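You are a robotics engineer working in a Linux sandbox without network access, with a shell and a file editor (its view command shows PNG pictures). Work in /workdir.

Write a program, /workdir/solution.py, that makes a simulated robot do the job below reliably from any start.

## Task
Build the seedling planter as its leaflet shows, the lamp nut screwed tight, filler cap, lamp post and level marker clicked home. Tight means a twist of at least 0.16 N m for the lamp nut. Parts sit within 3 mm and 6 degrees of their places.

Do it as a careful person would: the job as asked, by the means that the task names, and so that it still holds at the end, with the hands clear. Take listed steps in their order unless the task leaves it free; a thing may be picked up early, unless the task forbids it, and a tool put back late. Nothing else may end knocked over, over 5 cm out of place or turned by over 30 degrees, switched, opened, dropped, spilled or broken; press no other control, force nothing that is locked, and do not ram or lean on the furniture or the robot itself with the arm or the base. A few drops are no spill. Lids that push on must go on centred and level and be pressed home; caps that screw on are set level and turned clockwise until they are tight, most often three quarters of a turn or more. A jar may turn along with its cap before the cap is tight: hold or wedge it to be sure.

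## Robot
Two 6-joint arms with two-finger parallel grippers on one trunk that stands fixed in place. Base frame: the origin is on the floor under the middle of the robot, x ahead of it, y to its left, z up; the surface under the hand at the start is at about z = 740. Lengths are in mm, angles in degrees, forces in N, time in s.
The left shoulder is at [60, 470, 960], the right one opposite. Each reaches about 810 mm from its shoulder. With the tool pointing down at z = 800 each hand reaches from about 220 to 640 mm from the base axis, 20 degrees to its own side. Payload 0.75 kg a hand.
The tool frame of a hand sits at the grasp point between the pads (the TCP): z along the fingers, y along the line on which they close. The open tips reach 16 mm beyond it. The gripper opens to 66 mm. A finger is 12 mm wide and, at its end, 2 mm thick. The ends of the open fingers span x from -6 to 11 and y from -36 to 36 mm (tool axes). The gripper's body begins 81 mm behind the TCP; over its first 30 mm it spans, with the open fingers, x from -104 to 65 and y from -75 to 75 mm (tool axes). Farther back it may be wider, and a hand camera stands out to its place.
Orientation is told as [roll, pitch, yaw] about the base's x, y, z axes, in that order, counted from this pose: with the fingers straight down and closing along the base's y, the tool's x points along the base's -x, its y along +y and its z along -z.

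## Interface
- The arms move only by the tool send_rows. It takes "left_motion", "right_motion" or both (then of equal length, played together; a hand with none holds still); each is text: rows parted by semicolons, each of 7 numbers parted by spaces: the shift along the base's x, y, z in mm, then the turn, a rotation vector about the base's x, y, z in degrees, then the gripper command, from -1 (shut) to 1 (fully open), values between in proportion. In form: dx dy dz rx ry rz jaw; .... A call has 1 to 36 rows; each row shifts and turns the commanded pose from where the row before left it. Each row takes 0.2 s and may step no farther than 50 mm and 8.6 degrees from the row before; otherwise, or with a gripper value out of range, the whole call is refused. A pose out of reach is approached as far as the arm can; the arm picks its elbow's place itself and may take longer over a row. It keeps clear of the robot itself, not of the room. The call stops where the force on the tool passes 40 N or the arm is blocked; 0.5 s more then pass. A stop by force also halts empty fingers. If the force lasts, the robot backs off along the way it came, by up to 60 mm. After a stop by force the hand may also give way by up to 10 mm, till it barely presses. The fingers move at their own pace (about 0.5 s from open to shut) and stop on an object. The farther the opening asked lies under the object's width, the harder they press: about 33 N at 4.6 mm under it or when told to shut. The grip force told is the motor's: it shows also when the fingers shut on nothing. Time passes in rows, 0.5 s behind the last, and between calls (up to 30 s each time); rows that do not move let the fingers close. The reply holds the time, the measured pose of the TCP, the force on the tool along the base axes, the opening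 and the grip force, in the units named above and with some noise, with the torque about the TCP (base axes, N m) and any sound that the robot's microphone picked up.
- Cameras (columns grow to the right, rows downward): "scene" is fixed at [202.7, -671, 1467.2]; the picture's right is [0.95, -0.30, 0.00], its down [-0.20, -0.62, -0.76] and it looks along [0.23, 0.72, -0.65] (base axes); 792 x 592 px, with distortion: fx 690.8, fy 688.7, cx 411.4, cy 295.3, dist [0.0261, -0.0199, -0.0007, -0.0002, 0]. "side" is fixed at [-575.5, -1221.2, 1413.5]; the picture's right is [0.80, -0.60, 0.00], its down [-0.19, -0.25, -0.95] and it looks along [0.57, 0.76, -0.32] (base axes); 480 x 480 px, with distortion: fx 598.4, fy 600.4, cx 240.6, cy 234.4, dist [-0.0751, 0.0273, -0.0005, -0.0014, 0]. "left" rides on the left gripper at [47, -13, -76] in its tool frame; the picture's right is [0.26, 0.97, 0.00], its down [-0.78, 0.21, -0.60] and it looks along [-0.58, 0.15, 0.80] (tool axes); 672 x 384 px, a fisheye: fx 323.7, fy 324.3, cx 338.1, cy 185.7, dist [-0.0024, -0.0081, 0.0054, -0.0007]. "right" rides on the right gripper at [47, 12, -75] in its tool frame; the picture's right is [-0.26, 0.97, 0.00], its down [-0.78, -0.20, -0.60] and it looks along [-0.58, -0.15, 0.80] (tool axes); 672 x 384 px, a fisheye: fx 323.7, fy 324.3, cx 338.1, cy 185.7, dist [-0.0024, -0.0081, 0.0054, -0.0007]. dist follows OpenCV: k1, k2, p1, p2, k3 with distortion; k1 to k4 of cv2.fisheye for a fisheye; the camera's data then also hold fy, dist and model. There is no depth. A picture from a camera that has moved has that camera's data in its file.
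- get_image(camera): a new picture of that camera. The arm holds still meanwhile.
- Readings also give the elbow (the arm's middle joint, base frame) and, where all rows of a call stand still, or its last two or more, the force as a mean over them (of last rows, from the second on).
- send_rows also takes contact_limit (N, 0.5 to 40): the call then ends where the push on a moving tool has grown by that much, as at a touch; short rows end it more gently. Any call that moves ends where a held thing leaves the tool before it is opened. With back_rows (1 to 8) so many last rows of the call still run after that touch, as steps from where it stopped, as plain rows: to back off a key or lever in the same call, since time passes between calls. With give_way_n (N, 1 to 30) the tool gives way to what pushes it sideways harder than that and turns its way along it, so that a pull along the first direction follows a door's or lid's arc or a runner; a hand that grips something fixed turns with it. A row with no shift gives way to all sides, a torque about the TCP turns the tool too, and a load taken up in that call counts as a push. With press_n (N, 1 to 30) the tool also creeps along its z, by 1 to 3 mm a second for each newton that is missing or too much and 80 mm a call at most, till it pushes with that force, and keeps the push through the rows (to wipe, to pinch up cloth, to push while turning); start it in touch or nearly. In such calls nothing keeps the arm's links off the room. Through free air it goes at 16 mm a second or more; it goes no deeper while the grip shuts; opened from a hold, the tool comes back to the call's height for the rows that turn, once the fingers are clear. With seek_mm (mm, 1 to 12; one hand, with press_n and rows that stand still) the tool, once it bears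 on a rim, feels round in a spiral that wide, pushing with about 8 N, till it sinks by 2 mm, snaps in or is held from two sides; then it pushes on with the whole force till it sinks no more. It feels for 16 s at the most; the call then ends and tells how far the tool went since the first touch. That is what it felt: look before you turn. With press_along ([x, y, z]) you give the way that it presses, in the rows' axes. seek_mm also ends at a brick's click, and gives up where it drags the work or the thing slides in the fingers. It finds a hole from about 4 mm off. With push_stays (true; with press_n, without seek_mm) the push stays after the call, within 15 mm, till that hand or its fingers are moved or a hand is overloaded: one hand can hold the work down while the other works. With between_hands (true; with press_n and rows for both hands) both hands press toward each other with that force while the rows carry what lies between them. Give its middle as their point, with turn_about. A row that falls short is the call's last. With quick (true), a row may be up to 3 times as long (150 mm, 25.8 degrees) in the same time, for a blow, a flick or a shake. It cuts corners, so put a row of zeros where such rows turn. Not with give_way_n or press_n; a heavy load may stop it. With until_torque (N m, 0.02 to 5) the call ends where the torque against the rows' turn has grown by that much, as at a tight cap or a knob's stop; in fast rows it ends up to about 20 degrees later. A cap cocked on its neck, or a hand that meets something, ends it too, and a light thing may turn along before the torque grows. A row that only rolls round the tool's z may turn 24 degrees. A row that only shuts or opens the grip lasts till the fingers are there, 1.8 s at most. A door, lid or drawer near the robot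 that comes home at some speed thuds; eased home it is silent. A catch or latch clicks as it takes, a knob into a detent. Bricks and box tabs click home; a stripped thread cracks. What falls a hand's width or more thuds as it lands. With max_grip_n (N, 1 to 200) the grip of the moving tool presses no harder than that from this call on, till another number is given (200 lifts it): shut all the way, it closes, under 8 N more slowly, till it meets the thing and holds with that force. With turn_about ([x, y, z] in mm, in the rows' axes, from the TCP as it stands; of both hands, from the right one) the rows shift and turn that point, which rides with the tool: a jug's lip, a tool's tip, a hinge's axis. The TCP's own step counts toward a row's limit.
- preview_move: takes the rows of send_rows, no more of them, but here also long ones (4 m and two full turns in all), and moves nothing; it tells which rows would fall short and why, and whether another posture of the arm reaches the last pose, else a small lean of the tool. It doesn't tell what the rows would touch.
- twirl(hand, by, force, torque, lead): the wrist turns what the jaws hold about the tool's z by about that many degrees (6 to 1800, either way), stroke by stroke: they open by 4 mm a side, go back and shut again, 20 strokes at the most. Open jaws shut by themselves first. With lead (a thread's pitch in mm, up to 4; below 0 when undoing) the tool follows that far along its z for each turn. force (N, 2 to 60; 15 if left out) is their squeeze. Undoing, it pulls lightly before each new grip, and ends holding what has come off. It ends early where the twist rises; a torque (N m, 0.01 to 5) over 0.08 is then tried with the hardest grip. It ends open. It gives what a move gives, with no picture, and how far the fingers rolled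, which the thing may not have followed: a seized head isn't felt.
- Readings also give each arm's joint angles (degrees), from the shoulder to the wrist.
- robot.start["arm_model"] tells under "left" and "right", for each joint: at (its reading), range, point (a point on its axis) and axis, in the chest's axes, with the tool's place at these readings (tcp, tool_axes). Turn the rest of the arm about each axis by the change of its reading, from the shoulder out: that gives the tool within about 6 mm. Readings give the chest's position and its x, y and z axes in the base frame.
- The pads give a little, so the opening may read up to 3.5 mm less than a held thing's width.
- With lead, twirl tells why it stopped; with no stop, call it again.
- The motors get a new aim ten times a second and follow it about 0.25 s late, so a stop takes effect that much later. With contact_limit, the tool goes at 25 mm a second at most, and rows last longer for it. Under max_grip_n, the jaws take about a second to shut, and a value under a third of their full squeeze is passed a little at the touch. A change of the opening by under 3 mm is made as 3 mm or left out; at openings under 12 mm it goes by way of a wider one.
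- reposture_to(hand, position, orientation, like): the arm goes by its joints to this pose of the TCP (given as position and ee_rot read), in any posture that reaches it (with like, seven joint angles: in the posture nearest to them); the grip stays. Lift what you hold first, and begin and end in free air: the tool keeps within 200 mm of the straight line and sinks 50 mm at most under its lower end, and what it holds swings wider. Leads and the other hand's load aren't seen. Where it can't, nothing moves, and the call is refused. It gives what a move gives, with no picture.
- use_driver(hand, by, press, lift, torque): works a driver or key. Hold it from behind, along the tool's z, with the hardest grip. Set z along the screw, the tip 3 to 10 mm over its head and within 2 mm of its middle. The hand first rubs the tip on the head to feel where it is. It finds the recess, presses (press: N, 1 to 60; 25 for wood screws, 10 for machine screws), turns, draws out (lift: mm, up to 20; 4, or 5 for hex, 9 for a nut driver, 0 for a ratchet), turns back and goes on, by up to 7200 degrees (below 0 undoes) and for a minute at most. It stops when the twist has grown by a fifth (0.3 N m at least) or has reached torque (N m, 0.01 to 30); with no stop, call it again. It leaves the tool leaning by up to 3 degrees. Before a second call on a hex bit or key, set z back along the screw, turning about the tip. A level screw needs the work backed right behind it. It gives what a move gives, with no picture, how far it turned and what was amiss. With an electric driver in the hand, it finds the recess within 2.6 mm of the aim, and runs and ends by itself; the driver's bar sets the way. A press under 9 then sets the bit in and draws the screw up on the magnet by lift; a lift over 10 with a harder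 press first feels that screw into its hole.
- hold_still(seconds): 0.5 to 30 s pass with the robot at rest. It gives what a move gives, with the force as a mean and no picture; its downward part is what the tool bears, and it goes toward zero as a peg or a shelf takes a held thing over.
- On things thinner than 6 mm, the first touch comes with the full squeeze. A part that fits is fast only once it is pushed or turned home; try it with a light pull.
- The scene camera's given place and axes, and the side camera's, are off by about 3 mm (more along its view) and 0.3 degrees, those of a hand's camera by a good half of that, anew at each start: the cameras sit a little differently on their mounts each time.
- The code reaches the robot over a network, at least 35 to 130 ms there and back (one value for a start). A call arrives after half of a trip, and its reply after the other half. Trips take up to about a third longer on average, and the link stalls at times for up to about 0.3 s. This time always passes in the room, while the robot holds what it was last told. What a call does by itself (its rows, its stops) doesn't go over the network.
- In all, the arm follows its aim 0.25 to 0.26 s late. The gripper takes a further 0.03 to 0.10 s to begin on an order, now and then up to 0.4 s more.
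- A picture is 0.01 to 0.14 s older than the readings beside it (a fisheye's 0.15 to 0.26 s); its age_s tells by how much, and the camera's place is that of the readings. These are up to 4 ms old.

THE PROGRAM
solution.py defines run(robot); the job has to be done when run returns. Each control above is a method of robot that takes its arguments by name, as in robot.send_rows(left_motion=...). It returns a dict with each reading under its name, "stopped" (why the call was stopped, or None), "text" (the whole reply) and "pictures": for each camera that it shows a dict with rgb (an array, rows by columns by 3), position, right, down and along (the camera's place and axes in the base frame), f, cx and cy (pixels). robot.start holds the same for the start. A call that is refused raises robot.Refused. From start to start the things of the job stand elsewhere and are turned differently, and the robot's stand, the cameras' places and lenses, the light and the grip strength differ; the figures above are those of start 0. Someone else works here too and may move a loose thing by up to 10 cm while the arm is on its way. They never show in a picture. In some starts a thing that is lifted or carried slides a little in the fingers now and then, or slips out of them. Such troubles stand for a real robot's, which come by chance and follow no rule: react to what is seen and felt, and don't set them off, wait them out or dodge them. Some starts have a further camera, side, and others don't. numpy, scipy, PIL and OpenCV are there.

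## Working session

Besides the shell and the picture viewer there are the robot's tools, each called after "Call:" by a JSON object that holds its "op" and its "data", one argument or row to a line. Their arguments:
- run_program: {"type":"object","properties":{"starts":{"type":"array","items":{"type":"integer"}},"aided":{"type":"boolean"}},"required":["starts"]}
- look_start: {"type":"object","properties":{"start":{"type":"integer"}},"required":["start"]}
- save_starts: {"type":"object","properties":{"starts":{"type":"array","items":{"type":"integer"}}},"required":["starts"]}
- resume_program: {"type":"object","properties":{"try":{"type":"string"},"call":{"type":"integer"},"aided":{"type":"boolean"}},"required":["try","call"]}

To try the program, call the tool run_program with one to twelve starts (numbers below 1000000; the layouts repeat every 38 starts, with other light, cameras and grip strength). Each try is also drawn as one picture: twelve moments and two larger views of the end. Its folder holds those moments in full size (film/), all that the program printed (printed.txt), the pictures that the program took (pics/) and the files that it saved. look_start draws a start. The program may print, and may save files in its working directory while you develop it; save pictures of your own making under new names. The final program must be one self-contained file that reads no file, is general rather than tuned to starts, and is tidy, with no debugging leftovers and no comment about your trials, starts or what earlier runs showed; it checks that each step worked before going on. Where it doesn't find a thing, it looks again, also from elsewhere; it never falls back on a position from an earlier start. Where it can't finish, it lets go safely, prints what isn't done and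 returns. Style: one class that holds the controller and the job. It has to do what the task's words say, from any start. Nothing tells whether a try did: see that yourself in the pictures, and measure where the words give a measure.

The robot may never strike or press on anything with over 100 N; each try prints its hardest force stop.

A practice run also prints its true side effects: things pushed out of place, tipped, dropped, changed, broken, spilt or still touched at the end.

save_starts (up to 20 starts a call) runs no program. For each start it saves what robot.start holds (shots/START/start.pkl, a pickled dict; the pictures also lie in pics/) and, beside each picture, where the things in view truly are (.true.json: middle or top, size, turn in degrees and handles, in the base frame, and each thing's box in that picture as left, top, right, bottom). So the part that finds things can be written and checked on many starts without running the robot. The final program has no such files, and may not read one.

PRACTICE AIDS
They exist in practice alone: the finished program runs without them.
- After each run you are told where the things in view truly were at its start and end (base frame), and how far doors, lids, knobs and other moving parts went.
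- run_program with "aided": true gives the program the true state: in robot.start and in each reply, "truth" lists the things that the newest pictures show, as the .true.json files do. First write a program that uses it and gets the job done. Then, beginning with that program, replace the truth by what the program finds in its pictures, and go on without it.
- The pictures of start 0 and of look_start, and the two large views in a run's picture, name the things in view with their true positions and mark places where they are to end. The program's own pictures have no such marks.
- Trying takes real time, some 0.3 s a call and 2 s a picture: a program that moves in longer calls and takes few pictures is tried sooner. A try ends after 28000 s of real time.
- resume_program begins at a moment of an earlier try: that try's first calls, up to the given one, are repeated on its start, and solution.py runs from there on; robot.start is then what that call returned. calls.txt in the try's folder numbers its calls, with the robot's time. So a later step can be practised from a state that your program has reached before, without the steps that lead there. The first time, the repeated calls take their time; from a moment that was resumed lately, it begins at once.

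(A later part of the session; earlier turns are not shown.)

```bash
cd /workdir; wc -l src/*.py; cat src/6_job.py
```

```text
   248 src/1_geo.py
   284 src/2_eye.py
   258 src/3_models.py
   460 src/4_class.py
   172 src/5_plan.py
   514 src/6_job.py
  1936 total
    # ------------------------------------------------------------ handling

    def find(self, thing, first=None):
        """Looks for a thing where it last was, then all over the table, and closely wherever something like it shows.

        Once work has begun it may have been knocked over.
        """
        views = [] if thing.base is None else [(self.pose(thing)[:2, 3], far) for far in (250, 300, 330)]
        kin = [self.pose(t)[:2, 3] for t in self.all(thing.name) if t.base is not None] or [WORKPLACES[0][:2, 3]]
        views += [(spot, 280) for spot in SEARCH_SPOTS[norm(SEARCH_SPOTS - np.mean(kin, 0)).argsort()]]
        sights, followed = [], []
        while views:
            spot, far = views.pop(0)
            hand = min(self.hands, key=lambda h: norm(h.shoulder[:2] - spot) - 80 * h.out)
            hand, first = first or hand, None
            hand.opening = 66
            sights.append(self.view(hand, np.r_[spot, TABLE + 20], far, [s for s in sights[-2:] if s is not None]))
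            if sights[-1] is not None and self.look(hand, thing):
                return
            thing.lost = self.workplace is not None
            explained = followed + [apply(self.pose(t), t.model.middle) for t in self.things if t.known and not t.parent]
            hints = [hint for hint in thing.hints if all(norm(hint - place) > 25 for place in explained)]
            if hints and len(followed) < 6:
                followed.append(hints[-1])
                views[:0] = [(hints[-1][:2], far + thing.model.size) for far in (170, 200)]
        raise Trouble('the %s is not to be found' % thing.name)

    def find_missing(self, *things):
        for thing in things:
            if not thing.known:
                self.find(thing)

    def pick(self, thing, way):
        """Grips a thing by a planned way, aiming anew from just above it."""
        hand, planned, rest = way.hand, self.pose(thing), thing.rest
        hand.opening = 66
        self.travel(hand, backed(planned @ way.grasp, HOVER))
        for _ in range(3):
            if not self.look(hand, thing):
                self.lose(thing)
                raise Trouble('the %s is not where it was' % thing.name)
            shift = difference(planned, self.pose(thing))
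            if norm(shift[:3]) > 20 or norm(shift[3:]) > 15 * DEGREE or thing.rest is not rest:
                raise Trouble('the %s has been moved' % thing.name)
            above = backed(self.pose(thing) @ way.grasp, HOVER)
            if norm(difference(self.pose(hand), above)[:2]) < 6:
                break
            self.glide(hand, above)
        tool = self.pose(thing) @ way.grasp
        hand.opening = min(way.width + PICK_SPARE, 66)
        self.glide(hand, backed(tool, 22))
        self.glide(hand, backed(tool, 3), 8)
        self.settle(hand, tool, PINCH, 0.9)
        base = inverse(self.pose(hand)) @ self.pose(thing)
        self.grip(hand, 0, thing.kind.squeeze)
        if abs(hand.gap - way.width + 1.5) > 4:
            self.let_go(hand, way.width + PICK_SPARE)
            self.lose(thing)
            raise Trouble('the %s was missed' % thing.name)
        base[1, 3] -= apply(base @ way.grasp, PINCH)[1]
        self.put(thing, hand, base, [1, 0.5, 1, 0.8, 1, 1.2])
        hand.held, hand.holds = thing, []

    def take(self, thing, way):
        """Grips a thing, lifts it clear, and sees how it sits in the fingers."""
        hand = way.hand
        self.pick(thing, way)
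        self.note_load(hand, thing.model.size / 200)
        for tool in [pose @ inverse(thing.base) for pose in lifting(thing, self.pose(thing), way.how)]:
            self.glide(hand, tool, free=False)
        self.look(hand, thing)

    def let_go(self, hand, opening):
        """Opens the fingers and draws them back."""
        hand.held = None
        self.note_load(hand, 0)
        self.grip(hand, min(opening, 66))
        self.glide(hand, backed(self.pose(hand), 45), 14, free=False)

    def tool_for(self, hand, parent, seat, rise):
        """The tool's pose that holds its thing at a seat in the parent's frame, but higher by rise."""
        held = hand.held
        return self.pose(parent) @ lifted(seat, rise) @ inverse(held.base @ nudge(self.x[held.slot]))

    def miss(self, thing, parent, seat):
        """Where a thing is from its seat."""
        return difference(self.pose(parent) @ seat, self.pose(thing))

    def set_down(self, hand, seat, rest):
        """Sets the held thing down at a free seat on the table, where it has that rest."""
        thing = hand.held
        self.travel(hand, self.tool_for(hand, None, seat, 20))
        self.look(hand, thing)
        self.glide(hand, self.tool_for(hand, None, seat, -1.5), 7, free=False)
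        self.put_on_table(thing, self.pose(thing), rest, 2, 3)
        self.let_go(hand, hand.gap + PICK_SPARE)

    def park(self, thing, kept_clear, onward=None):
        """Moves a thing to a free seat, if need be one from which it is easily taken to its onward fitting."""
        start = self.pose(thing)
        least, how = self.easiest_shift(thing)
        yaws = yaw_of(start) + np.arange(0, 360 // thing.kind.fold, 45 if thing.model.size > 60 else 360)
        for seat in itertools.islice(self.free_seats(thing, thing.kind.parked, yaws, kept_clear), 60 * (least < np.inf)):
            if onward is None or self.plan(thing, seat, self.goal(onward), onward).cost < EASY:
                way = self.plan(thing, start, seat, how)
                if way.cost < least + 3:
                    self.take(thing, way)
                    self.set_down(way.hand, seat @ way.spin, thing.kind.parked)
                    return True
        return False

    def lay_anew(self, thing):
        """Moves a fallen thing, as it lies, to where it is easily stood up. Returns whether it went."""
        start, rest = self.pose(thing), thing.rest
        least = self.plan(thing, start, start, FLAT).cost if lean_of(rest) > 45 else np.inf
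        for seat in itertools.islice(self.free_seats(thing, rest, range(0, 360, 45)), 160 * (least < np.inf)):
            way = self.plan(thing, start, seat, FLAT)
            if way.cost < least + 3:
                if self.plan(thing, seat, upright(*seat[:2, 3]) @ thing.kind.parked, SHIFTS[0]).cost < EASY:
                    self.take(thing, way)
                    self.set_down(way.hand, seat, rest)
                    return True
        return False

    def free_hand(self, hand):
        """Sets down what a hand holds."""
        thing = hand.held
        if thing.name == 'trough':
            self.put_on_table(thing, self.pose(thing), STANDING, 8, 5)
            return self.let_go(hand, 30)
        obstacles, as_held = self.obstacles(thing), frame(R=self.pose(thing)[:3, :3])
        for rest in (thing.kind.parked, lifted(as_held, -apply(as_held, thing.model.P)[:, 2].min())):
            options = []
            for seat in itertools.islice(self.free_seats(thing, rest, range(0, 360, 30)), 300):
                tool = self.tool_for(hand, None, seat, 0)
                options.append((self.strain(hand, tool, lifted(tool, 40)) + awkwardness(tool) + len(options) / 200, tool, seat))
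            for cost, tool, seat in sorted(options, key=lambda option: option[0]):
                if cost < np.inf and self.grip_room(hand, tool, hand.gap, True, obstacles) > 2:
                    return self.set_down(hand, seat, thing.kind.parked)
        raise Trouble('no place to set the %s down' % thing.name)

    # ------------------------------------------------------------ the trough

    def survey(self):
        """Finds the cameras' mounts and the parts, from scratch."""
        self.x, self.P = 0 * self.x, self.prior.copy()
        for thing in self.things:
            thing.known, thing.vanished, thing.base = False, False, None
        for hand in self.hands:
            hand.mount = fit_mount(self.photograph(hand), hand.mount, hand.gap)
            self.look(hand)
        for hand, spots in zip(self.hands[::-1], SURVEY[::-1]):
            for spot in spots:
                if self.view(hand, np.r_[spot, TABLE + 20]) is not None:
                    self.look(hand)
        if self.the('trough').vanished:
            raise Trouble('the pictures do not agree on where the trough is')

    def find_all(self):
        """Seeks the parts not yet seen, and notes what is to be kept clear of: the post's holder, and the leaflet.

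        The leaflet stands behind the trough; where its edges are not made out, the room behind the trough is avoided.
        """
        self.find_missing(*self.things)
        leaflet, behind = self.new_thing('leaflet', LEAFLET), self.pose(self.the('trough'))[:3, 3] + [160, 0, 0]
        hand, sights = self.hands[0], []
        while len(sights) < 3 and not leaflet.known:
            sights.append(self.view(hand, behind - [130, 0, 0], 300, [s for s in sights if s is not None]))
            self.try_places(self.photograph(hand), hand, leaflet,
                            [(frame(behind + [x, y, 0]) @ LEAFLET_SLOPE, LEAFLET_SLOPE)
                             for x in (-15, 15) for y in range(-90, 91, 30)], LEAFLET.sure, 0.4)
        self.scenery.append(leaflet)
        self.fixtures.append(obstacle(leaflet.model, self.pose(leaflet) if leaflet.known else frame(behind) @ LEAFLET_SLOPE))
        self.fixtures.append(obstacle(shape(HOLDER), self.pose(self.the('post'))))
        self.floor, self.workplace = 0, max(WORKPLACES, key=lambda pose: min(self.trough_room(pose), 20))

    def trough_room(self, pose):
        """How clear of the large parts the trough would be at a pose."""
        P = self.the('trough').model.P
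        P = apply(pose, P[P[:, 2] > 55][::3] * [1, 1, 0.2])
        return self.clearance(np.c_[P, 0 * P[:, 0]], self.obstacles(*[t for t in self.things if t.name not in ('deck', 'head')]))

    def trough_route(self, start, point, target):
        """The roomiest way to tow a point of the trough to a target."""
        first, last = apply(start, point)[:2], target[:2]
        share, routes = np.linspace(0, 1, int(norm(last - first) / 12) + 3)[1:, None], []
        for bow in (0, -0.06, 0.06, -0.12, 0.12, -0.18, 0.18):
            aside = 4 * bow * share * (1 - share) * (last - first)[::-1] * [-1, 1]
            route = towed(start, point, first + share * (last - first) + aside)
            routes.append((sum(min(self.trough_room(T) - 14, 0) for T in route) - abs(bow), route))
        return max(routes, key=lambda entry: entry[0])[1]

    def clear_way(self, route):
        """Sets aside the small parts that the trough would meet on a route, and the nut if the post would stand by it."""
        for thing in self.things:
            corridor = [obstacle(self.the('trough').model, T) for T in route]
            if thing.name == 'nut':
                corridor.append(obstacle(ELBOW_ROOM, route[-1] @ upright(*SOCKET, 0)))
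            foot = np.r_[self.pose(thing)[:2, 3], TABLE + 3, thing.model.hi[0]]
            if thing.model.size < 60 and not thing.parent and self.clearance(foot[None], corridor) < 18:
                if not thing.known:
                    self.find(thing)
                    raise Trouble('the %s has been moved' % thing.name)
                self.park(thing, corridor)

    def tow(self, grip, route):
        """Pinches the trough's wall and draws it along a route; the wrist follows its swing. Returns whether a hand could."""
        trough, best, (point, yaws, width) = self.the('trough'), Bag(cost=np.inf), grip
        if norm(difference(route[0], self.pose(trough))[:3]) > 10:
            raise Trouble('the trough has been moved')
        obstacles = self.obstacles(trough)
        for hand, yaw, tilt in itertools.product(self.hands, yaws, TILTS[:7]):
            held = grasp(point, yaw, tilt)
            tools = [backed(route[0] @ held, HOVER)] + [T @ held for T in route[::4] + route[-1:]]
            cost = self.strain(hand, *tools) + (tilt / 25) ** 2
            if cost < best.cost and min(self.room(hand, tool, hand_balls(25), obstacles) for tool in tools) > 8:
                best = Bag(cost=cost, hand=hand, grasp=held, width=width)
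        if best.cost == np.inf:
            return False
        hand = best.hand
        self.pick(trough, best)
        tools = [self.tool_for(hand, None, T, 0) for T in route]
        self.drive(hand, paced(hand.shoulder, np.array([self.joints(hand, tool) for tool in tools]), 25), free=False)
        blocked = hand.stopped
        if not blocked:
            self.drive(hand, [2 * self.joints(hand, tools[-1]) - hand.q], free=False)
        self.put_on_table(trough, self.pose(trough), STANDING, 8, 5)
        self.let_go(hand, 30)
        self.find(trough, hand)
        if blocked:
            raise Trouble('the trough is held up')
        return True

    def fetch_trough(self, tolerance=12):
        """Tows the trough, end by end, to where both arms reach all of it; from too far off, by its side at first."""
        trough = self.the('trough')
        *ends, side = trough.kind.grips
        for _ in range(7):
            self.find_missing(trough)
            start = self.pose(trough)
            tows = []
            for grip in ends:
                here, target = tows[-1][1][-1] if tows else start, apply(self.workplace, grip[0])
                if norm(apply(here, grip[0]) - target) > tolerance:
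                    tows.append((grip, self.trough_route(here, grip[0], target)))
            if not tows:
                return
            self.clear_way([start] + [T for _, route in tows for T in route])
            if not self.tow(*tows[0]):
                nearer = apply(start, side[0]) + 80 * unit(self.workplace[:3, 3] - start[:3, 3])
                route = self.trough_route(start, side[0], nearer)
                self.clear_way(route)
                if not self.tow(side, route):
                    raise Trouble('no way to tow the trough')

    # ------------------------------------------------------------ fitting parts

    def goal(self, how):
        return self.pose(self.the(how.parent)) @ how.seat

    def guides(self, parent):
        """A parent, and the large parts that are fitted to it and so show where it is."""
        return [parent] + [t for t in self.things if t.parent is parent and t.done and t.model.size > 100]

    def aim_held(self, hand, parent):
        """Looks at the held thing, which may have slid in the fingers, and at what it is to go into."""
        self.look(hand, hand.held, *self.guides(parent))
        if not any(guide.seen for guide in self.guides(parent)):
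            raise Trouble('the %s is not seen' % parent.name)

    def bear(self, hand, stages):
        """Moves the held thing through stages of (true pose, force at its foot, rows); the joints' give makes the force."""
        held, path, q = hand.held, [], hand.q
        in_tool = held.base @ nudge(self.x[held.slot])
        for pose, force, rows in stages:
            goal = self.joints(hand, pose @ inverse(in_tool))
            tool, points, axes = forward(hand.shoulder, goal)
            goal = goal + COMPLIANCE * torques(points, axes, (tool @ in_tool)[:3, 3], force)
            path += list(np.linspace(q, goal, rows + 1)[1:])
            q = goal
        return self.drive(hand, path, free=False)

    def lead_in(self, hand, parent, seat, how, attempt):
        """Starts the held thing in its seat. If it is to lean, one side dips in first and feels its way to the wall.

        Each attempt takes another side; a thing that goes in level is then aimed a little toward that side.
        """
        thing, foot = hand.held, hand.held.model.lo[2] * UP
        balls, obstacles = hand_balls(hand.gap), self.obstacles(thing)
        slack = -np.sign(how.reach) * how.slack if how.lean else 1.3 * (attempt > 0)

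        def leaning(side, shift, rise, share=1.0):
            tipped = frame(shift * side + rise * UP + foot, turn(share * how.lean * np.cross(UP, side))) @ frame(-foot)
            return seat @ frame(how.entry * UP) @ tipped

        def cost(side):
            tool = self.tool_for(hand, parent, leaning(side, slack, 0), 0)
            return self.strain(hand, tool) + max(6 - self.room(hand, tool, balls, obstacles), 0)

        sides = sorted(((cost(side), side) for side in np.c_[unit(QUADRANTS), np.zeros(4)]), key=lambda entry: entry[0])
        if sides[0][0] > 14:
            raise Trouble('the %s sits badly in the fingers' % thing.name)
        sides = [side for rating, side in sides if rating < sides[0][0] + 4]
        side = sides[attempt % len(sides)]
        above = self.tool_for(hand, parent, leaning(side, slack, abs(how.reach) * how.lean + 4), 0)
        self.glide(hand, above, 8)
        self.settle(hand, above, apply(inverse(self.pose(hand)) @ self.pose(thing), foot), 0.9)
        place = self.pose(parent)
        toward = np.sign(how.reach) * (place @ seat)[:3, :3] @ side
        stages = [(leaning(side, slack, 0), -2 * UP, 3), (leaning(side, 0, 0), 3 * toward - 2 * UP, 4),
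                  (leaning(side, 0, -2, 0.6), 2 * toward - 2 * UP, 2), (leaning(side, 0, -4, 0), -2 * UP, 3)]
        if not how.lean:
            stages = [(leaning(side, slack, -5), -1.5 * UP, 4)]
        self.bear(hand, [(place @ pose, force, rows) for pose, force, rows in stages])

    def push(self, hand, force):
        """Presses the held thing straight down, harder and harder up to about that force, until it snaps in."""
        pose = self.pose(hand.held)
        for share in np.linspace(0.2, 1, 6):
            if self.snaps or not self.bear(hand, [(pose, -share * force * UP, 1)]):
                break
        self.bear(hand, [(self.pose(hand.held), 0 * UP, 1)])

    def insert(self, hand, parent, seat, how):
        """Lowers the held thing into its seat and clicks it home; where it lands on the rim, it is lifted and aimed anew."""
        thing = hand.held
        self.snaps = 0
        for attempt in range(5):
            self.travel(hand, self.tool_for(hand, parent, seat, how.entry + STAGE))
            self.aim_held(hand, parent)
            self.lead_in(hand, parent, seat, how, attempt)
            self.look(hand, thing, *self.guides(parent))
            miss = self.miss(thing, parent, seat)
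            if not self.snaps and (miss[2] > how.entry - 2 or norm(miss[3:5]) > 6 * DEGREE):
                continue
            if not self.snaps:
                goal, down = self.pose(parent) @ lifted(seat, thing.kind.drop), -1.5 * UP * (not thing.kind.drop)
                shakes = [*np.c_[QUADRANTS[[0, 1, 3, 2]], -np.ones(4)] * how.shake, 0] if how.shake else []
                self.bear(hand, [(goal, down, 4)] + [(goal, down + shake, 2) for shake in shakes])
            if how.force:
                self.push(hand, how.force)
            if self.snaps if how.force else self.miss(thing, parent, seat)[2] < thing.kind.drop + 0.35 * how.entry + 1.8:
                return
        raise Trouble('the %s does not go in' % thing.name)

    def put_in_seat(self, thing, how):
        self.put(thing, self.the(how.parent), how.seat, [0.8, 0.8, 0.8, 1.2, 1.2, 1.2 * (thing.kind.fold < 24)])

    def check_seat(self, hand, thing, how):
        """Sees that a thing sits in its seat; if in doubt, from another side too."""
        parent, sights = thing.parent, [self.pose(hand)[:3, 2]]
        for again, least in ((True, 0.62), (False, 0.56)):
            self.look(hand, thing, *self.guides(parent))
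            miss = self.miss(thing, parent, how.seat)
            if self.snaps if how.force else thing.seen > least and ((norm(miss[:3]), norm(miss[3:5])) < how.play).all():
                return
            if again:
                hand.opening = 66
                self.view(hand, apply(self.pose(thing), thing.model.middle), 170, sights)
                self.put_in_seat(thing, how)
        if not thing.seen:
            self.lose(thing)
        raise Trouble('the %s does not sit in its place' % thing.name)

    def make_handy(self, thing, how):
        """Brings a thing nearer, or else sets aside the neighbour that keeps the hand from it. Returns whether either went."""
        if self.park(thing, [], how) or self.lay_anew(thing):
            return True
        start = self.pose(thing)
        around = [obstacle(ELBOW_ROOM, upright(*start[:2, 3]))]
        loose = [t for t in self.things if t is not thing and not t.parent and t.name != 'trough']
        for other in sorted(loose, key=lambda t: norm(self.pose(t)[:3, 3] - start[:3, 3]))[:3]:
            if self.easiest_shift(thing, other)[0] < np.inf:
                if not other.known:
                    self.find(other)
                    return True
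                if self.park(other, around, FITTINGS['post'][0] if other.name == 'post' else None):
                    return True
        return False

    def choose(self, name, how):
        """The loose part of that name that is best taken to its seat next, and the way to do it."""
        for moves in range(4):
            loose, options = [t for t in self.all(name) if not t.done], []
            self.find_missing(self.the('trough'), *loose)
            loose.sort(key=lambda t: min(norm(h.shoulder - self.pose(t)[:3, 3]) for h in self.hands))
            for thing in [t for t in loose if t.parent] or loose:
                options.append((thing, self.plan(thing, self.pose(thing), self.goal(how), how)))
                if options[-1][1].cost < EASY:
                    return options[-1]
            thing, way = min(options, key=lambda option: option[1].cost)
            if moves == 3 or way.cost < EASY + 3 * moves or not self.make_handy(thing, how):
                break
        if way.cost == np.inf:
            raise Trouble('no way to carry the %s' % name)
        return thing, way

    def confirm(self, name, number):
        """Sees that a part which may have been jostled is still in its seat; an empty seat is filled anew."""
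        thing = next((t for t in self.all(name) if t.done and t.number == number), None)
        if thing is None:
            self.fit_in(name, number)
        elif self.jostled:
            hand, thing.done = max(self.hands, key=lambda hand: hand.out), False
            hand.opening = 66
            self.view(hand, apply(self.pose(thing), thing.model.middle), 190)
            self.check_seat(hand, thing, FITTINGS[name][number])
            thing.done, self.jostled = True, False

    def fit_in(self, name, number):
        """Takes a part from where it is to the seat of that number."""
        how = FITTINGS[name][number]
        loose = [t for t in self.all(name) if not t.done]
        self.find_missing(*loose)
        if name in BENEATH and all(norm(difference(self.goal(how), self.pose(t))[:2]) > 35 for t in loose):
            self.confirm(BENEATH[name], number)
        if not self.the('deck').parent:
            self.fetch_trough(35)
        thing, way = self.choose(name, how)
        hand, parent = way.hand, self.the(how.parent)
        self.take(thing, way)
        self.jostled = True
        try:
            self.insert(hand, parent, how.seat @ way.spin, how)
        except Trouble:
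            # A part that slips out right above its seat may well have dropped into it.
            if hand.held or norm(self.miss(thing, parent, how.seat)[:2]) > 12:
                raise
        self.put_in_seat(thing, how)
        self.let_go(hand, way.width + PLACE_SPARE)
        self.check_seat(hand, thing, how)
        thing.done, thing.number, self.jostled = True, number, False

    def wind(self, hand):
        """Turns the gripped nut clockwise through one stroke, and in small steps once it resists. Returns whether it is tight."""
        twists = [0, 0]
        while hand.q[5] < STROKE - 12 * DEGREE and len(twists) < 40:
            if max(twists[-2:]) < 0.12:
                self.roll(hand, STROKE - 8 * DEGREE, until_torque=0.08)
            self.roll(hand, hand.q[5] + 8 * DEGREE)
            twists.append(hand.twist)
            if np.mean(twists[-2:]) > TIGHT:
                return True
        return False

    def tighten(self):
        """Screws the lamp nut down, stroke by stroke, until it is tight on the lamp head."""
        nut, head = self.the('nut'), self.the('head')

        def centred(hand):
            tool = frame(apply(self.pose(nut), 20.5 * UP), self.pose(nut.parent)[:3, :3]) @ pointing(0, 0)
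            return tool @ frame(R=turn((0, 0, hand.q[5] - self.joints(hand, tool)[5])))

        hand = min(self.hands, key=lambda hand: self.strain(hand, centred(hand)))
        hand.opening = 46
        self.travel(hand, backed(centred(hand), 25))
        for _ in range(14):
            self.roll(hand, -STROKE)
            self.put(nut, nut.parent, frame(self.miss(nut, nut.parent, STANDING)[2] * UP), [0.4, 0.4, 1.5, 0.5, 0.5, 0])
            if not self.look(hand, nut, head) and not nut.seen:
                raise Trouble('the nut is not seen on the post')
            self.settle(hand, centred(hand), PINCH, 0.8)
            self.grip(hand, 0)
            tight = hand.gap > 24 and self.wind(hand) and hand.gap > 24
            self.grip(hand, 46)
            if tight:
                self.let_go(hand, 46)
                self.loosen(head, [0.3, 0.3, 0.3, 2, 2, 2])
                self.loosen(nut, [0, 0, 1.5, 0, 0, 0])
                self.look(hand, nut, head)
                if self.miss(nut, head, frame(head.model.hi[2] * UP))[2] > 3:
                    raise Trouble('the nut binds above the lamp head')
                return
        raise Trouble('the nut does not get tight')

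    # ------------------------------------------------------------ the job

    def insist(self, step, *arguments):
        """Does a step; after a trouble the hands are freed, and it is tried again."""
        for tries_left in range(5, -1, -1):
            try:
                for hand in self.hands:
                    if hand.held:
                        self.free_hand(hand)
                return step(*arguments)
            except Trouble as trouble:
                print('Trouble: %s.' % trouble)
                if not tries_left:
                    raise

    def withdraw(self):
        """Lets go of all, and takes the hands clear."""
        for hand in sorted(self.hands, key=lambda hand: not hand.out):
            try:
                self.insist(self.rest, hand)
            except Trouble:
                print('The %s hand could not be taken clear.' % hand.name)

    def build(self):
        steps = [('look over the table', self.survey), ('find the parts', self.find_all), ('fetch the trough', self.fetch_trough),
                 *[('fit the ' + name, self.fit_in, name, number) for name in FITTINGS for number in range(KINDS[name].count)],
                 ('tighten the nut', self.tighten)]
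        try:
            while steps:
                self.insist(*steps[0][1:])
                del steps[0]
            print('The planter is built.')
        except Trouble:
            print('Not done: %s.' % ', '.join(step[0] for step in steps))
        self.withdraw()


def run(robot):
    Builder(robot).build()
```

```bash
cd /workdir; cat src/4_class.py
```

```text
class Trouble(Exception):
    """A step did not work."""


class Builder:
    """The controller and the job."""

    def __init__(self, robot):
        self.robot = robot
        self.x, self.P = np.zeros(0), np.zeros((0, 0))
        self.hands = [self.new_hand(name) for name in MOUNTS]
        self.things = [self.new_thing(name, kind) for name, kind in KINDS.items() for _ in range(kind.count)]
        self.prior, self.fixtures, self.scenery = self.P.copy(), list(SURROUNDINGS), []
        self.floor, self.snaps, self.workplace, self.jostled = 960, 0, None, False
        self.read(robot.start)
        for hand in self.hands:
            self.reckon_aim(hand)
            hand.looked = hand.q

    def new_hand(self, name):
        """An arm's state. Its errors are: joint offsets, their sag under weight, the base's shift, and a local rest."""
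        start = self.robot.start
        points = np.add(start['arm_model'][name]['point'], start['chest position'])
        errors = np.r_[np.array([0.6, 0.7, 0.7, 3, 2.5, 3]) * DEGREE, np.array([0, 0.06, 0.06, 0.3, 0.3, 0]) * DEGREE,
                       7, 5, 4, LOCAL_ERROR]
        return Bag(name=name, shoulder=np.r_[points[0, :2], points[1, 2]], slot=self.new_states(errors),
                   mount=MOUNTS[name], tables=[], opening=66.0, held=None, holds=[], out=True, stopped=None, astray=0,
                   side=np.zeros(6), lag=np.r_[-300 * COMPLIANCE, FRICTION, np.zeros(13)],
                   lag_doubt=np.diag(np.r_[120 * COMPLIANCE, 0.3 * FRICTION, LOCAL_LAG, np.zeros(7)] ** 2))

    def new_thing(self, name, kind):
        """A thing's state. It is at base in its parent's frame; on the table it has no parent, and one of its rests.

        Seen is the score of its fit in the last picture, or 0, and sightings count the plain views that have borne it out.
        Hints are the places where something like it has shown while it was missing.
        """
        return Bag(name=name, kind=kind, model=kind.model, slot=self.new_states(np.zeros(6)), parent=None, base=None,
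                   rest=STANDING, known=False, vanished=False, lost=False, seen=0, sightings=0, hints=[], done=False, number=None)

    def all(self, name):
        return [thing for thing in self.things if thing.name == name]

    def the(self, name):
        return self.all(name)[0]

    # ------------------------------------------------------------ driving

    def read(self, reply):
        self.snaps += 'snap' in (reply.get('heard') or '')
        for hand in self.hands:
            R = Rotation.from_euler('xyz', reply[hand.name + '_ee_rot'], degrees=True).as_matrix() * [-1, 1, -1]
            hand.q = backward(hand.shoulder, frame(reply[hand.name + '_position'], R))
            hand.gap = reply[hand.name + '_finger_gap']
            hand.twist = -R[:, 2] @ reply[hand.name + '_ft_torque']

    def lag_terms(self, hand, q, side):
        """What the joints trail their aims by, term by term: the arm's weight, friction, a local rest, and the load."""
        tool, points, axes = forward(hand.shoulder, q)
        load = COMPLIANCE * torques(points, axes, tool[:3, 3], UP)
        return np.c_[np.diag(weight_on_joints(hand.shoulder, q)), np.diag(side), np.eye(6), load, np.zeros((6, 6))]

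    def aim_for(self, hand, q, side):
        return q + self.lag_terms(hand, q, side) @ hand.lag

    def reckon_aim(self, hand):
        """Takes the commanded pose from the readings, as is needed whenever the robot itself has set it."""
        hand.aim = forward(hand.shoulder, self.aim_for(hand, hand.q, np.zeros(6)))[0]
        hand.lag_doubt[19:] = hand.lag_doubt[:, 19:] = 0
        hand.lag_doubt[19:, 19:] = np.diag(np.repeat([7, 0.8 * DEGREE], 3) ** 2)

    def note_load(self, hand, weight):
        hand.lag[18] = weight
        hand.lag_doubt[18] = hand.lag_doubt[:, 18] = 0
        hand.lag_doubt[18, 18] = (weight / 2) ** 2

    def learn_lag(self, hand, moved, way):
        """Refines the lag's terms, and the commanded pose, by where the moved joints have come to rest."""
        kept = np.ones(25)
        kept[12:18] = math.exp(-way / 0.3 - 0.02)
        hand.lag *= kept
        hand.lag_doubt *= np.outer(kept, kept)
        hand.lag_doubt[6:18, 6:18] += np.diag(np.r_[0.06 * FRICTION, LOCAL_LAG] ** 2) * (1 - kept[12] ** 2)
        tool, points, axes = forward(hand.shoulder, hand.q)
        by_pose = np.linalg.inv(np.c_[np.cross(axes, tool[:3, 3] - points), axes @ tool[:3, :3]].T)[moved]
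        H = np.c_[self.lag_terms(hand, hand.q, hand.side)[moved, :19], -by_pose]
        noise = by_pose @ np.diag(np.repeat([0.2, 0.15 * DEGREE], 3) ** 2) @ by_pose.T + np.eye(len(H)) * (0.02 * DEGREE) ** 2
        surprise = (backward(hand.shoulder, hand.aim) - self.aim_for(hand, hand.q, hand.side))[moved]
        spread = H @ hand.lag_doubt @ H.T + noise
        # A joint that rests far from where it should has stuck or met something, and counts for little.
        spread += np.diag(np.maximum(surprise ** 2 - 6 * spread.diagonal(), 0))
        gain = hand.lag_doubt @ H.T @ np.linalg.inv(spread)
        hand.lag += gain @ surprise
        hand.lag_doubt -= gain @ H @ hand.lag_doubt
        hand.aim = frame(hand.lag[19:22]) @ hand.aim @ frame(R=turn(hand.lag[22:]))
        hand.lag[19:] = 0

    def send(self, hand, aims, row_turn=8.5, **options):
        """Sends the commanded pose through these joint angles. Returns whether all rows ran."""
        rows = []
        for aim in aims:
            goal = forward(hand.shoulder, aim)[0]
            step = np.r_[goal[:3, 3] - hand.aim[:3, 3], hand.aim[:3, :3] @ difference(hand.aim, goal)[3:] / DEGREE]
            n = int(max(norm(step[:3]) / 49, norm(step[3:]) / row_turn)) + 1
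            rows += [' '.join('%.4f' % v for v in (*step / n, hand.opening / 33 - 1))] * n
            hand.aim = goal
        for i in range(0, len(rows), 36):
            try:
                reply = self.robot.send_rows(**{hand.name + '_motion': ';'.join(rows[i:i + 36])}, **options)
            except self.robot.Refused as refusal:
                self.reckon_aim(hand)
                raise Trouble('a move of the %s hand was refused (%s)' % (hand.name, refusal))
            self.read(reply)
            hand.stopped = reply['stopped']
            whole = not reply['stopped'] and 'out of reach' not in reply['text']
            if not whole:
                self.reckon_aim(hand)
            if hand.held:
                self.check_hold(hand)
            if not whole:
                return False
        return True

    def check_hold(self, hand):
        """Notes by the fingers' gap that the held thing has slipped out, or has slid down and hangs by its thinner top."""
        thing, top = hand.held, hand.held.model.parts[-1]
        pinched = apply(inverse(thing.base @ nudge(self.x[thing.slot])), PINCH)[2]
        if hand.gap < 2:
            hand.held = None
            self.note_load(hand, 0)
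            self.lose(thing)
            raise Trouble('the %s slipped out' % thing.name)
        if hand.gap < top.hi[0] - top.lo[0] and pinched < top.lo[2]:
            slide = frame((pinched - (top.lo[2] + top.hi[2]) / 2) * UP)
            self.put(thing, hand, thing.base @ nudge(self.x[thing.slot]) @ slide, [3, 0.3, 3, 0.5, 1.5, 10])
            hand.holds = []
            raise Trouble('the %s has slid down in the fingers' % thing.name)

    def drive(self, hand, path, free=True):
        """Moves along a path of joint angles, a row each, with each joint's aim ahead of it by its lag."""
        start, at, aims = hand.q, hand.q, []
        for q in path:
            moves = abs(q - at) > 0.025 * DEGREE
            side = np.where(moves, np.sign(q - at), hand.side)
            if not aims and (side != hand.side).any():
                aims.append(self.aim_for(hand, at, side))
            hand.side, at = side, np.where(moves, q, at)
            aims.append(self.aim_for(hand, at, side))
        whole = self.send(hand, aims + aims[-1:])
        off = norm(difference(*(forward(hand.shoulder, q)[0] for q in (hand.q, at)))[:3])
        if free and len(path) > 7:
            # Where one long move after another ends far off, the commanded pose is not what it is taken to be.
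            hand.astray = hand.astray + 1 if off > 9 else 0
            if hand.astray > 1:
                self.reckon_aim(hand)
        if free and (hand.stopped or off > 35):
            raise Trouble('the %s hand was held up' % hand.name)
        if whole and free and (at != start).any():
            self.learn_lag(hand, at != start, norm(at - start))
        return whole

    def glide(self, hand, goal, step=12.0, free=True):
        """Moves the tool straight to a true pose, step mm a row, and slower at the end."""
        start = self.pose(hand)
        way = difference(start, goal)
        n = int(max(norm(way[:3]), 150 * norm(way[3:])) / step) + 1
        shares = np.r_[np.arange(1, n) / n, 1 - 0.3 / n, 1] if n > 1 else [1]
        return self.drive(hand, [self.joints(hand, start @ nudge(way * share)) for share in shares], free)

    def settle(self, hand, goal, point, tolerance):
        """Brings the tool to a true pose until its point is within tolerance, sideways, of its place or rests on something."""
        for attempt in range(4):
            here = self.pose(hand)
            miss = apply(goal, point) - apply(here, point)
            near = norm(miss * [1, 1, 0.3]) < tolerance and norm(difference(here, goal)[3:]) < (0.3 + tolerance) * DEGREE
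            if near or attempt and miss[2] < -7:
                break
            self.glide(hand, goal)

    def roll(self, hand, angle, **options):
        """Rolls the tool to that angle of its last joint; the other joints are aimed at the middle of their friction."""
        if hand.side[:5].any():
            hand.side = np.zeros(6)
            self.send(hand, [self.aim_for(hand, hand.q, hand.side)])
        aim = backward(hand.shoulder, hand.aim)
        aims = np.linspace(aim, np.r_[aim[:5], angle], int(abs(angle - aim[5]) / (20 * DEGREE)) + 2)
        self.send(hand, [*aims[1:], aims[-1]], 24, **options)

    def grip(self, hand, opening, squeeze=200):
        hand.opening = opening
        self.send(hand, [backward(hand.shoulder, hand.aim)] * 3, max_grip_n=squeeze)

    # ------------------------------------------------------------ where things are

    def new_states(self, spreads):
        n = len(self.x)
        self.x, self.P = np.r_[self.x, 0 * spreads], block_diag(self.P, np.diag(spreads ** 2))
        return slice(n, len(self.x))

    def locate(self, node):
        """The true pose of a hand or thing, and how the filter's states nudge it in the base frame."""
        if node is None:
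            return np.eye(4), np.zeros((6, len(self.x)))
        x = self.x[node.slot]
        if hasattr(node, 'shoulder'):
            sag = weight_on_joints(node.shoulder, node.q)
            T, points, axes = forward(self.shoulder(node), node.q + x[:6] + sag * x[6:12])
            T, twists = T @ nudge(x[15:]), np.c_[np.cross(points, axes), axes].T
            J = np.zeros((6, len(self.x)))
            J[:, node.slot] = np.c_[twists, twists * sag, np.eye(6, 3), adjoint(T)]
        else:
            T, J = self.locate(node.parent)
            T = T @ node.base @ nudge(x)
            J[:, node.slot] += adjoint(T)
        return T, J

    def pose(self, node):
        return self.locate(node)[0]

    def shoulder(self, hand):
        """Where an arm's shoulder truly is."""
        return hand.shoulder + self.x[hand.slot][12:15]

    def joints(self, hand, tool):
        """The readings at which the tool truly has this pose."""
        x = self.x[hand.slot]
        q = backward(self.shoulder(hand), tool @ inverse(nudge(x[15:]))) - x[:6]
        return q - weight_on_joints(hand.shoulder, q) * x[6:12]

    def put(self, thing, parent, base, spreads, rest=STANDING):
        """Notes that a thing is at base in its parent's frame, to within spreads (mm, degrees)."""
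        thing.parent, thing.base, thing.rest, thing.known = parent, base, rest, True
        thing.model = model_of(thing, rest) if parent is None else thing.kind.model
        self.x[thing.slot] = self.P[thing.slot] = self.P[:, thing.slot] = 0
        self.loosen(thing, spreads)

    def supports(self, thing):
        """The large parts on the table that a lost small one may have come to rest on, and how high above the table."""
        levels = {'trough': 66.5 if self.the('deck').done else 6, 'deck': 10.5, 'head': 18.3}
        return [(other, levels[other.name]) for other in self.things
                if other.name in levels and other.known and not other.parent and thing.lost and thing.model.size < 60]

    def ground(self, thing, place):
        """How high above the table a thing would rest at a place."""
        for other, level in self.supports(thing):
            bodies = [part for part in other.model.parts if part.colour]
            if distance(bodies, apply(inverse(self.pose(other)), [np.r_[place[:2, 3], TABLE + 9]]))[0] < 0:
                return level
        return 0

    def put_on_table(self, thing, pose, rest, shift, yaw, leaning=False):
        """Notes that a thing rests below pose, to within a shift and a yaw. Above the table it may always be leaning."""
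        place = pose @ inverse(rest)
        level, turns = self.ground(thing, place), thing.kind.fold < 24 or lean_of(rest) > 1
        self.put(thing, None, upright(*place[:2, 3], TABLE + level, yaw_of(place)) @ rest,
                 [shift, shift, *((4, 8, 8) if level or leaning else (0.3, 0.1, 0.1)), yaw * turns], rest)

    def lose(self, thing):
        """Notes that a thing has gone from where it was put, and may have fallen over."""
        thing.lost = True
        self.put_on_table(thing, self.pose(thing), thing.kind.parked, 20, 0)
        thing.known = False

    def loosen(self, thing, spreads):
        """Adds doubt to a thing's pose: in its upright axes, but for a held thing in the tool's, about the pinch."""
        about = inverse(thing.base) @ frame(PINCH) if hasattr(thing.parent, 'shoulder') else inverse(thing.rest)
        A = adjoint(about) * np.array(spreads) * [1, 1, 1, DEGREE, DEGREE, DEGREE]
        self.P[thing.slot, thing.slot] += A @ A.T

    def relative(self, hand, thing):
        """A thing's pose in a hand camera's frame, and how the filter's states nudge it."""
        (tool, by_hand), (T, by_thing) = self.locate(hand), self.locate(thing)
        return inverse(tool @ hand.mount) @ T, adjoint(inverse(T)) @ (by_thing - by_hand)

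    def absorb(self, hand, thing, found):
        """Updates the filter with a fit."""
        centred = adjoint(frame(thing.model.middle))
        floor = centred @ np.diag(FIT_ERROR ** 2) @ centred.T
        prior = self.x
        for _ in range(3):
            pose, J = self.relative(hand, thing)
            gain = self.P @ J.T @ np.linalg.inv(np.eye(6) + found.weights @ (J @ self.P @ J.T + floor))
            self.x = prior + gain @ (found.pull + found.weights @ (difference(pose, found.pose) + J @ (self.x - prior)))
        self.P = self.P - gain @ found.weights @ J @ self.P
        self.P = (self.P + self.P.T) / 2
        thing.seen = found.score

    # ------------------------------------------------------------ looking

    def photograph(self, hand):
        data = self.robot.get_image(camera=hand.name)['pictures'][hand.name]
        pic = picture(data, hand.mount, hand.gap)
        usual = np.median(hand.tables, 0) if hand.tables else np.array([4.8, -0.27, 0.03])
        table = table_colour(pic, usual, (0.05, 0.06) if hand.tables else (0.5, 0.1))
        if table is not None:
            hand.tables.append(table)
            usual = np.r_[table[0], np.median(hand.tables, 0)[1:]]
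        develop(pic, usual)
        return pic

    def match(self, pic, hand, thing, farthest=np.inf):
        """Fits a thing's model to a picture, from where the filter expects it."""
        pose, J = self.relative(hand, thing)
        middle = apply(pose, thing.model.middle)
        if norm(middle) > 520 + thing.model.size or middle[2] < -thing.model.size:
            return None
        others = []
        for other in self.things:
            if other.known and other is not thing:
                place = self.relative(hand, other)[0]
                there = apply(place, other.model.middle)
                if norm(unit(there) - unit(middle)) < other.model.size / norm(there) + thing.model.size / norm(middle):
                    others.append((other.model, place))
        return fit(pic, thing.model, pose, J @ self.P @ J.T, others, farthest)

    def refit(self, pic, hand, thing, spreads, bases):
        """Fits a thing where it should be, or else wherever it is plainly seen within spreads of one of the bases."""
        found = max((self.match(pic, hand, thing, farthest) for farthest in (4, np.inf)), key=lambda f: f.score if f else 0)
        best = found, thing.base, self.P.copy()
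        score, hits = (found.score, found.support * found.count) if found else (0, 0)
        self.loosen(thing, spreads)
        for base in bases:
            if score > thing.kind.sure + (0.15 if base is bases[0] else -0.1):
                break
            thing.base = base
            found = self.match(pic, hand, thing)
            if found:
                if (found.score > max(0.9 * thing.kind.sure, score + 0.15) and found.contrast > 0.3 * thing.kind.sure
                        and found.support * found.count > max(15, 1.15 * hits)):
                    best = found, thing.base, self.P
                score, hits = max(score, found.score), max(hits, found.support * found.count)
        found, thing.base, self.P = best
        if found and found.score > 0.15 + 0.3 * thing.kind.sure:
            self.absorb(hand, thing, found)

    def follow_held(self, pic, hand, thing):
        """A held thing is where it was in an earlier picture that shows it at the same pixels; else it is fitted anew.

        It may have slid down in the fingers, and the long post may have swung between them.
        """
        now = grain(pic)
        for before, base in hand.holds:
            if unmoved(before, now):
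                self.put(thing, hand, base, [0.3, 0.2, 0.4, 0.3, 0.5, 0.3])
                thing.seen = 1
                return
        self.loosen(thing, [1, 0.2, 1.5, 0.4, 1.5, 0.4])
        if thing.name == 'post':
            self.follow_swing(pic, hand, thing)
            return self.refit(pic, hand, thing, [4, 0.5, 5, 1, 8, 1], [swung(thing.base, a) for a in (0, 20, -20, 40, -40)])
        self.refit(pic, hand, thing, [2.5, 0.5, 2.5, 1, 3, 1], [frame(-4 * self.pose(hand)[2, :3]) @ thing.base])
        if thing.seen:
            shown = silhouette(pic, thing.model, self.relative(hand, thing)[0]) & pic.free
            hand.holds.append((now * shown[..., None], thing.base @ nudge(self.x[thing.slot])))

    def follow_swing(self, pic, hand, thing):
        """A degree counts at a long thing's foot, so of many small swings the one is taken that fits most of its edges."""
        base, hits = thing.base, {}
        for swing in np.arange(-9, 9.1, 1.5):
            thing.base = swung(base, swing)
            found = self.match(pic, hand, thing)
            hits[swing] = (found.hits if found and found.hits > 0.45 * len(found.edges.P) else 0) - abs(swing)
        thing.base = swung(base, max(hits, key=hits.get))

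    def follow_lying(self, pic, hand, thing, wanted):
        """Fits a thing on the table; one that ought to show well and doesn't is no longer known.

        A weak or partial fit may lie in a wrong place, so it counts only where the thing is closely known already.
        """
        self.loosen(thing, [0.3, 0.3, 0.02, 0.01, 0.01, 0.1])
        found, sure = self.match(pic, hand, thing), thing.kind.sure
        if found is None:
            return
        plain_view = found.share > 0.8 and not wanted
        if found.score > (sure - 0.15 if plain_view else 0.25 + 0.35 * sure):
            if wanted or found.doubt < 20 or found.share > 0.6 and found.score > sure + 0.1:
                self.absorb(hand, thing, found)
                thing.sightings += plain_view and found.score > sure
        elif found.score < 0.5 * sure and found.share > 0.5 or plain_view and not thing.sightings:
            if norm(found.pose[:3, 3]) < 380:
                thing.known, thing.vanished = False, True

    def look(self, hand, *wanted):
        """Takes a picture, follows the wanted things and those on the table, and seeks the missing ones.

        Returns whether all wanted things were seen.
        """
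        pic = self.photograph(hand)
        local = slice(hand.slot.stop - 6, hand.slot.stop)
        kept = math.exp(-norm(hand.q - hand.looked) / 0.5 - 0.02)
        hand.looked = hand.q
        self.x[local] *= kept
        self.P[local] *= kept
        self.P[:, local] *= kept
        self.P[local, local] += np.diag(LOCAL_ERROR ** 2) * (1 - kept ** 2)
        for thing in self.things:
            thing.seen = 0
        for thing in wanted:
            if thing is hand.held:
                self.follow_held(pic, hand, thing)
            elif thing.parent:
                self.refit(pic, hand, thing, [3, 3, 5, 6, 6, 3 * (thing.kind.fold < 24)], [thing.base])
            elif thing.known:
                self.follow_lying(pic, hand, thing, True)
        for thing in sorted(self.things, key=lambda thing: thing.kind.count):
            if thing.known and not thing.parent and all(thing is not other for other in wanted):
                self.follow_lying(pic, hand, thing, False)
        # The best fits are taken first: they set the arm's errors right, and explain what others might be mistaken for.
        missing = [(thing, len(thing.hints)) for thing in self.things if not thing.known]
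        for margin in (0.25, 0):
            for thing, hints_before in missing:
                if not thing.known and (margin or len(thing.hints) > hints_before):
                    self.discover(pic, hand, thing, thing.kind.sure + margin)
        return all(thing.seen for thing in wanted)

    def discover(self, pic, hand, thing, least):
        """Seeks a thing where it last was, and among the pixels that no known thing explains; if lost, on large parts too.

        The foot of any black part may pass for the nut, so the nut gives way to a part that is found in its place.
        """
        nut, places = self.the('nut'), [] if thing.base is None else [(self.pose(thing), thing.rest)]
        covers = [(other, silhouette(pic, other.model, self.relative(hand, other)[0]))
                  for other in self.things + self.scenery if other.known and other is not nut]
        for support, level in [(None, 0), *self.supports(thing)]:
            unknown = pic.free.copy()
            for other, cover in covers:
                if not support or other.name not in (support.name, 'deck'):
                    unknown &= ~cover
            for rest in [STANDING, *thing.kind.rests * thing.lost]:
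                fold, model = 1 if lean_of(rest) > 1 else thing.kind.fold, model_of(thing, rest)
                yaws = [0] if fold == 24 else np.arange(0, 360 / fold, 22.5 if model.size < 60 else 6 if thing.lost else 12)
                rests = [upright(0, 0, TABLE + level, yaw) @ rest for yaw in yaws]
                places += [(guess, rest) for guess in guesses(pic, self.pose(hand) @ hand.mount, model, rests, unknown)
                           if self.ground(thing, guess @ inverse(rest)) == level]
        self.try_places(pic, hand, thing, places, least)
        if thing.known and thing is not nut and nut.known and not nut.parent:
            nut.known = norm(difference(self.pose(nut), self.pose(thing))[:3]) > 20

    def try_places(self, pic, hand, thing, places, least, share=0.6):
        """Fits a thing from each of these (pose, rest) on the table; takes the best with at least that score and share seen.

        An outline may fit in several ways, such as end for end; a way that meets far more edges rules out the others.
        """
        last, fits = (None if thing.base is None else self.pose(thing), thing.rest, thing.model), []
        for (pose, rest), leaning in itertools.product(places, range(1 + thing.lost)):
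            self.put_on_table(thing, pose, rest, 8, 8, leaning)
            found = self.match(pic, hand, thing)
            if found and found.score > thing.kind.sure - 0.3:
                found.score -= 0.1 * leaning
                found.middle, found.start = apply(found.pose, thing.model.middle), (pose, rest, 20, 15, leaning)
                fits.append(found)
        fits.sort(key=lambda found: 0.15 * (lean_of(found.start[1]) > 1) - found.score)
        thing.known, self.x[thing.slot], (thing.base, thing.rest, thing.model) = False, 0, last
        thing.hints += [apply(self.pose(hand) @ hand.mount, found.middle) for found in fits[::-1]]
        for found in fits:
            rival = max(other.hits for other in fits if norm(other.middle - found.middle) < thing.model.size / 2)
            if found.score > least and found.share > share and found.count > 20 and found.hits > 0.75 * rival:
                self.put_on_table(thing, *found.start)
                thing.sightings, thing.hints = 0, []
                return self.absorb(hand, thing, found)
```

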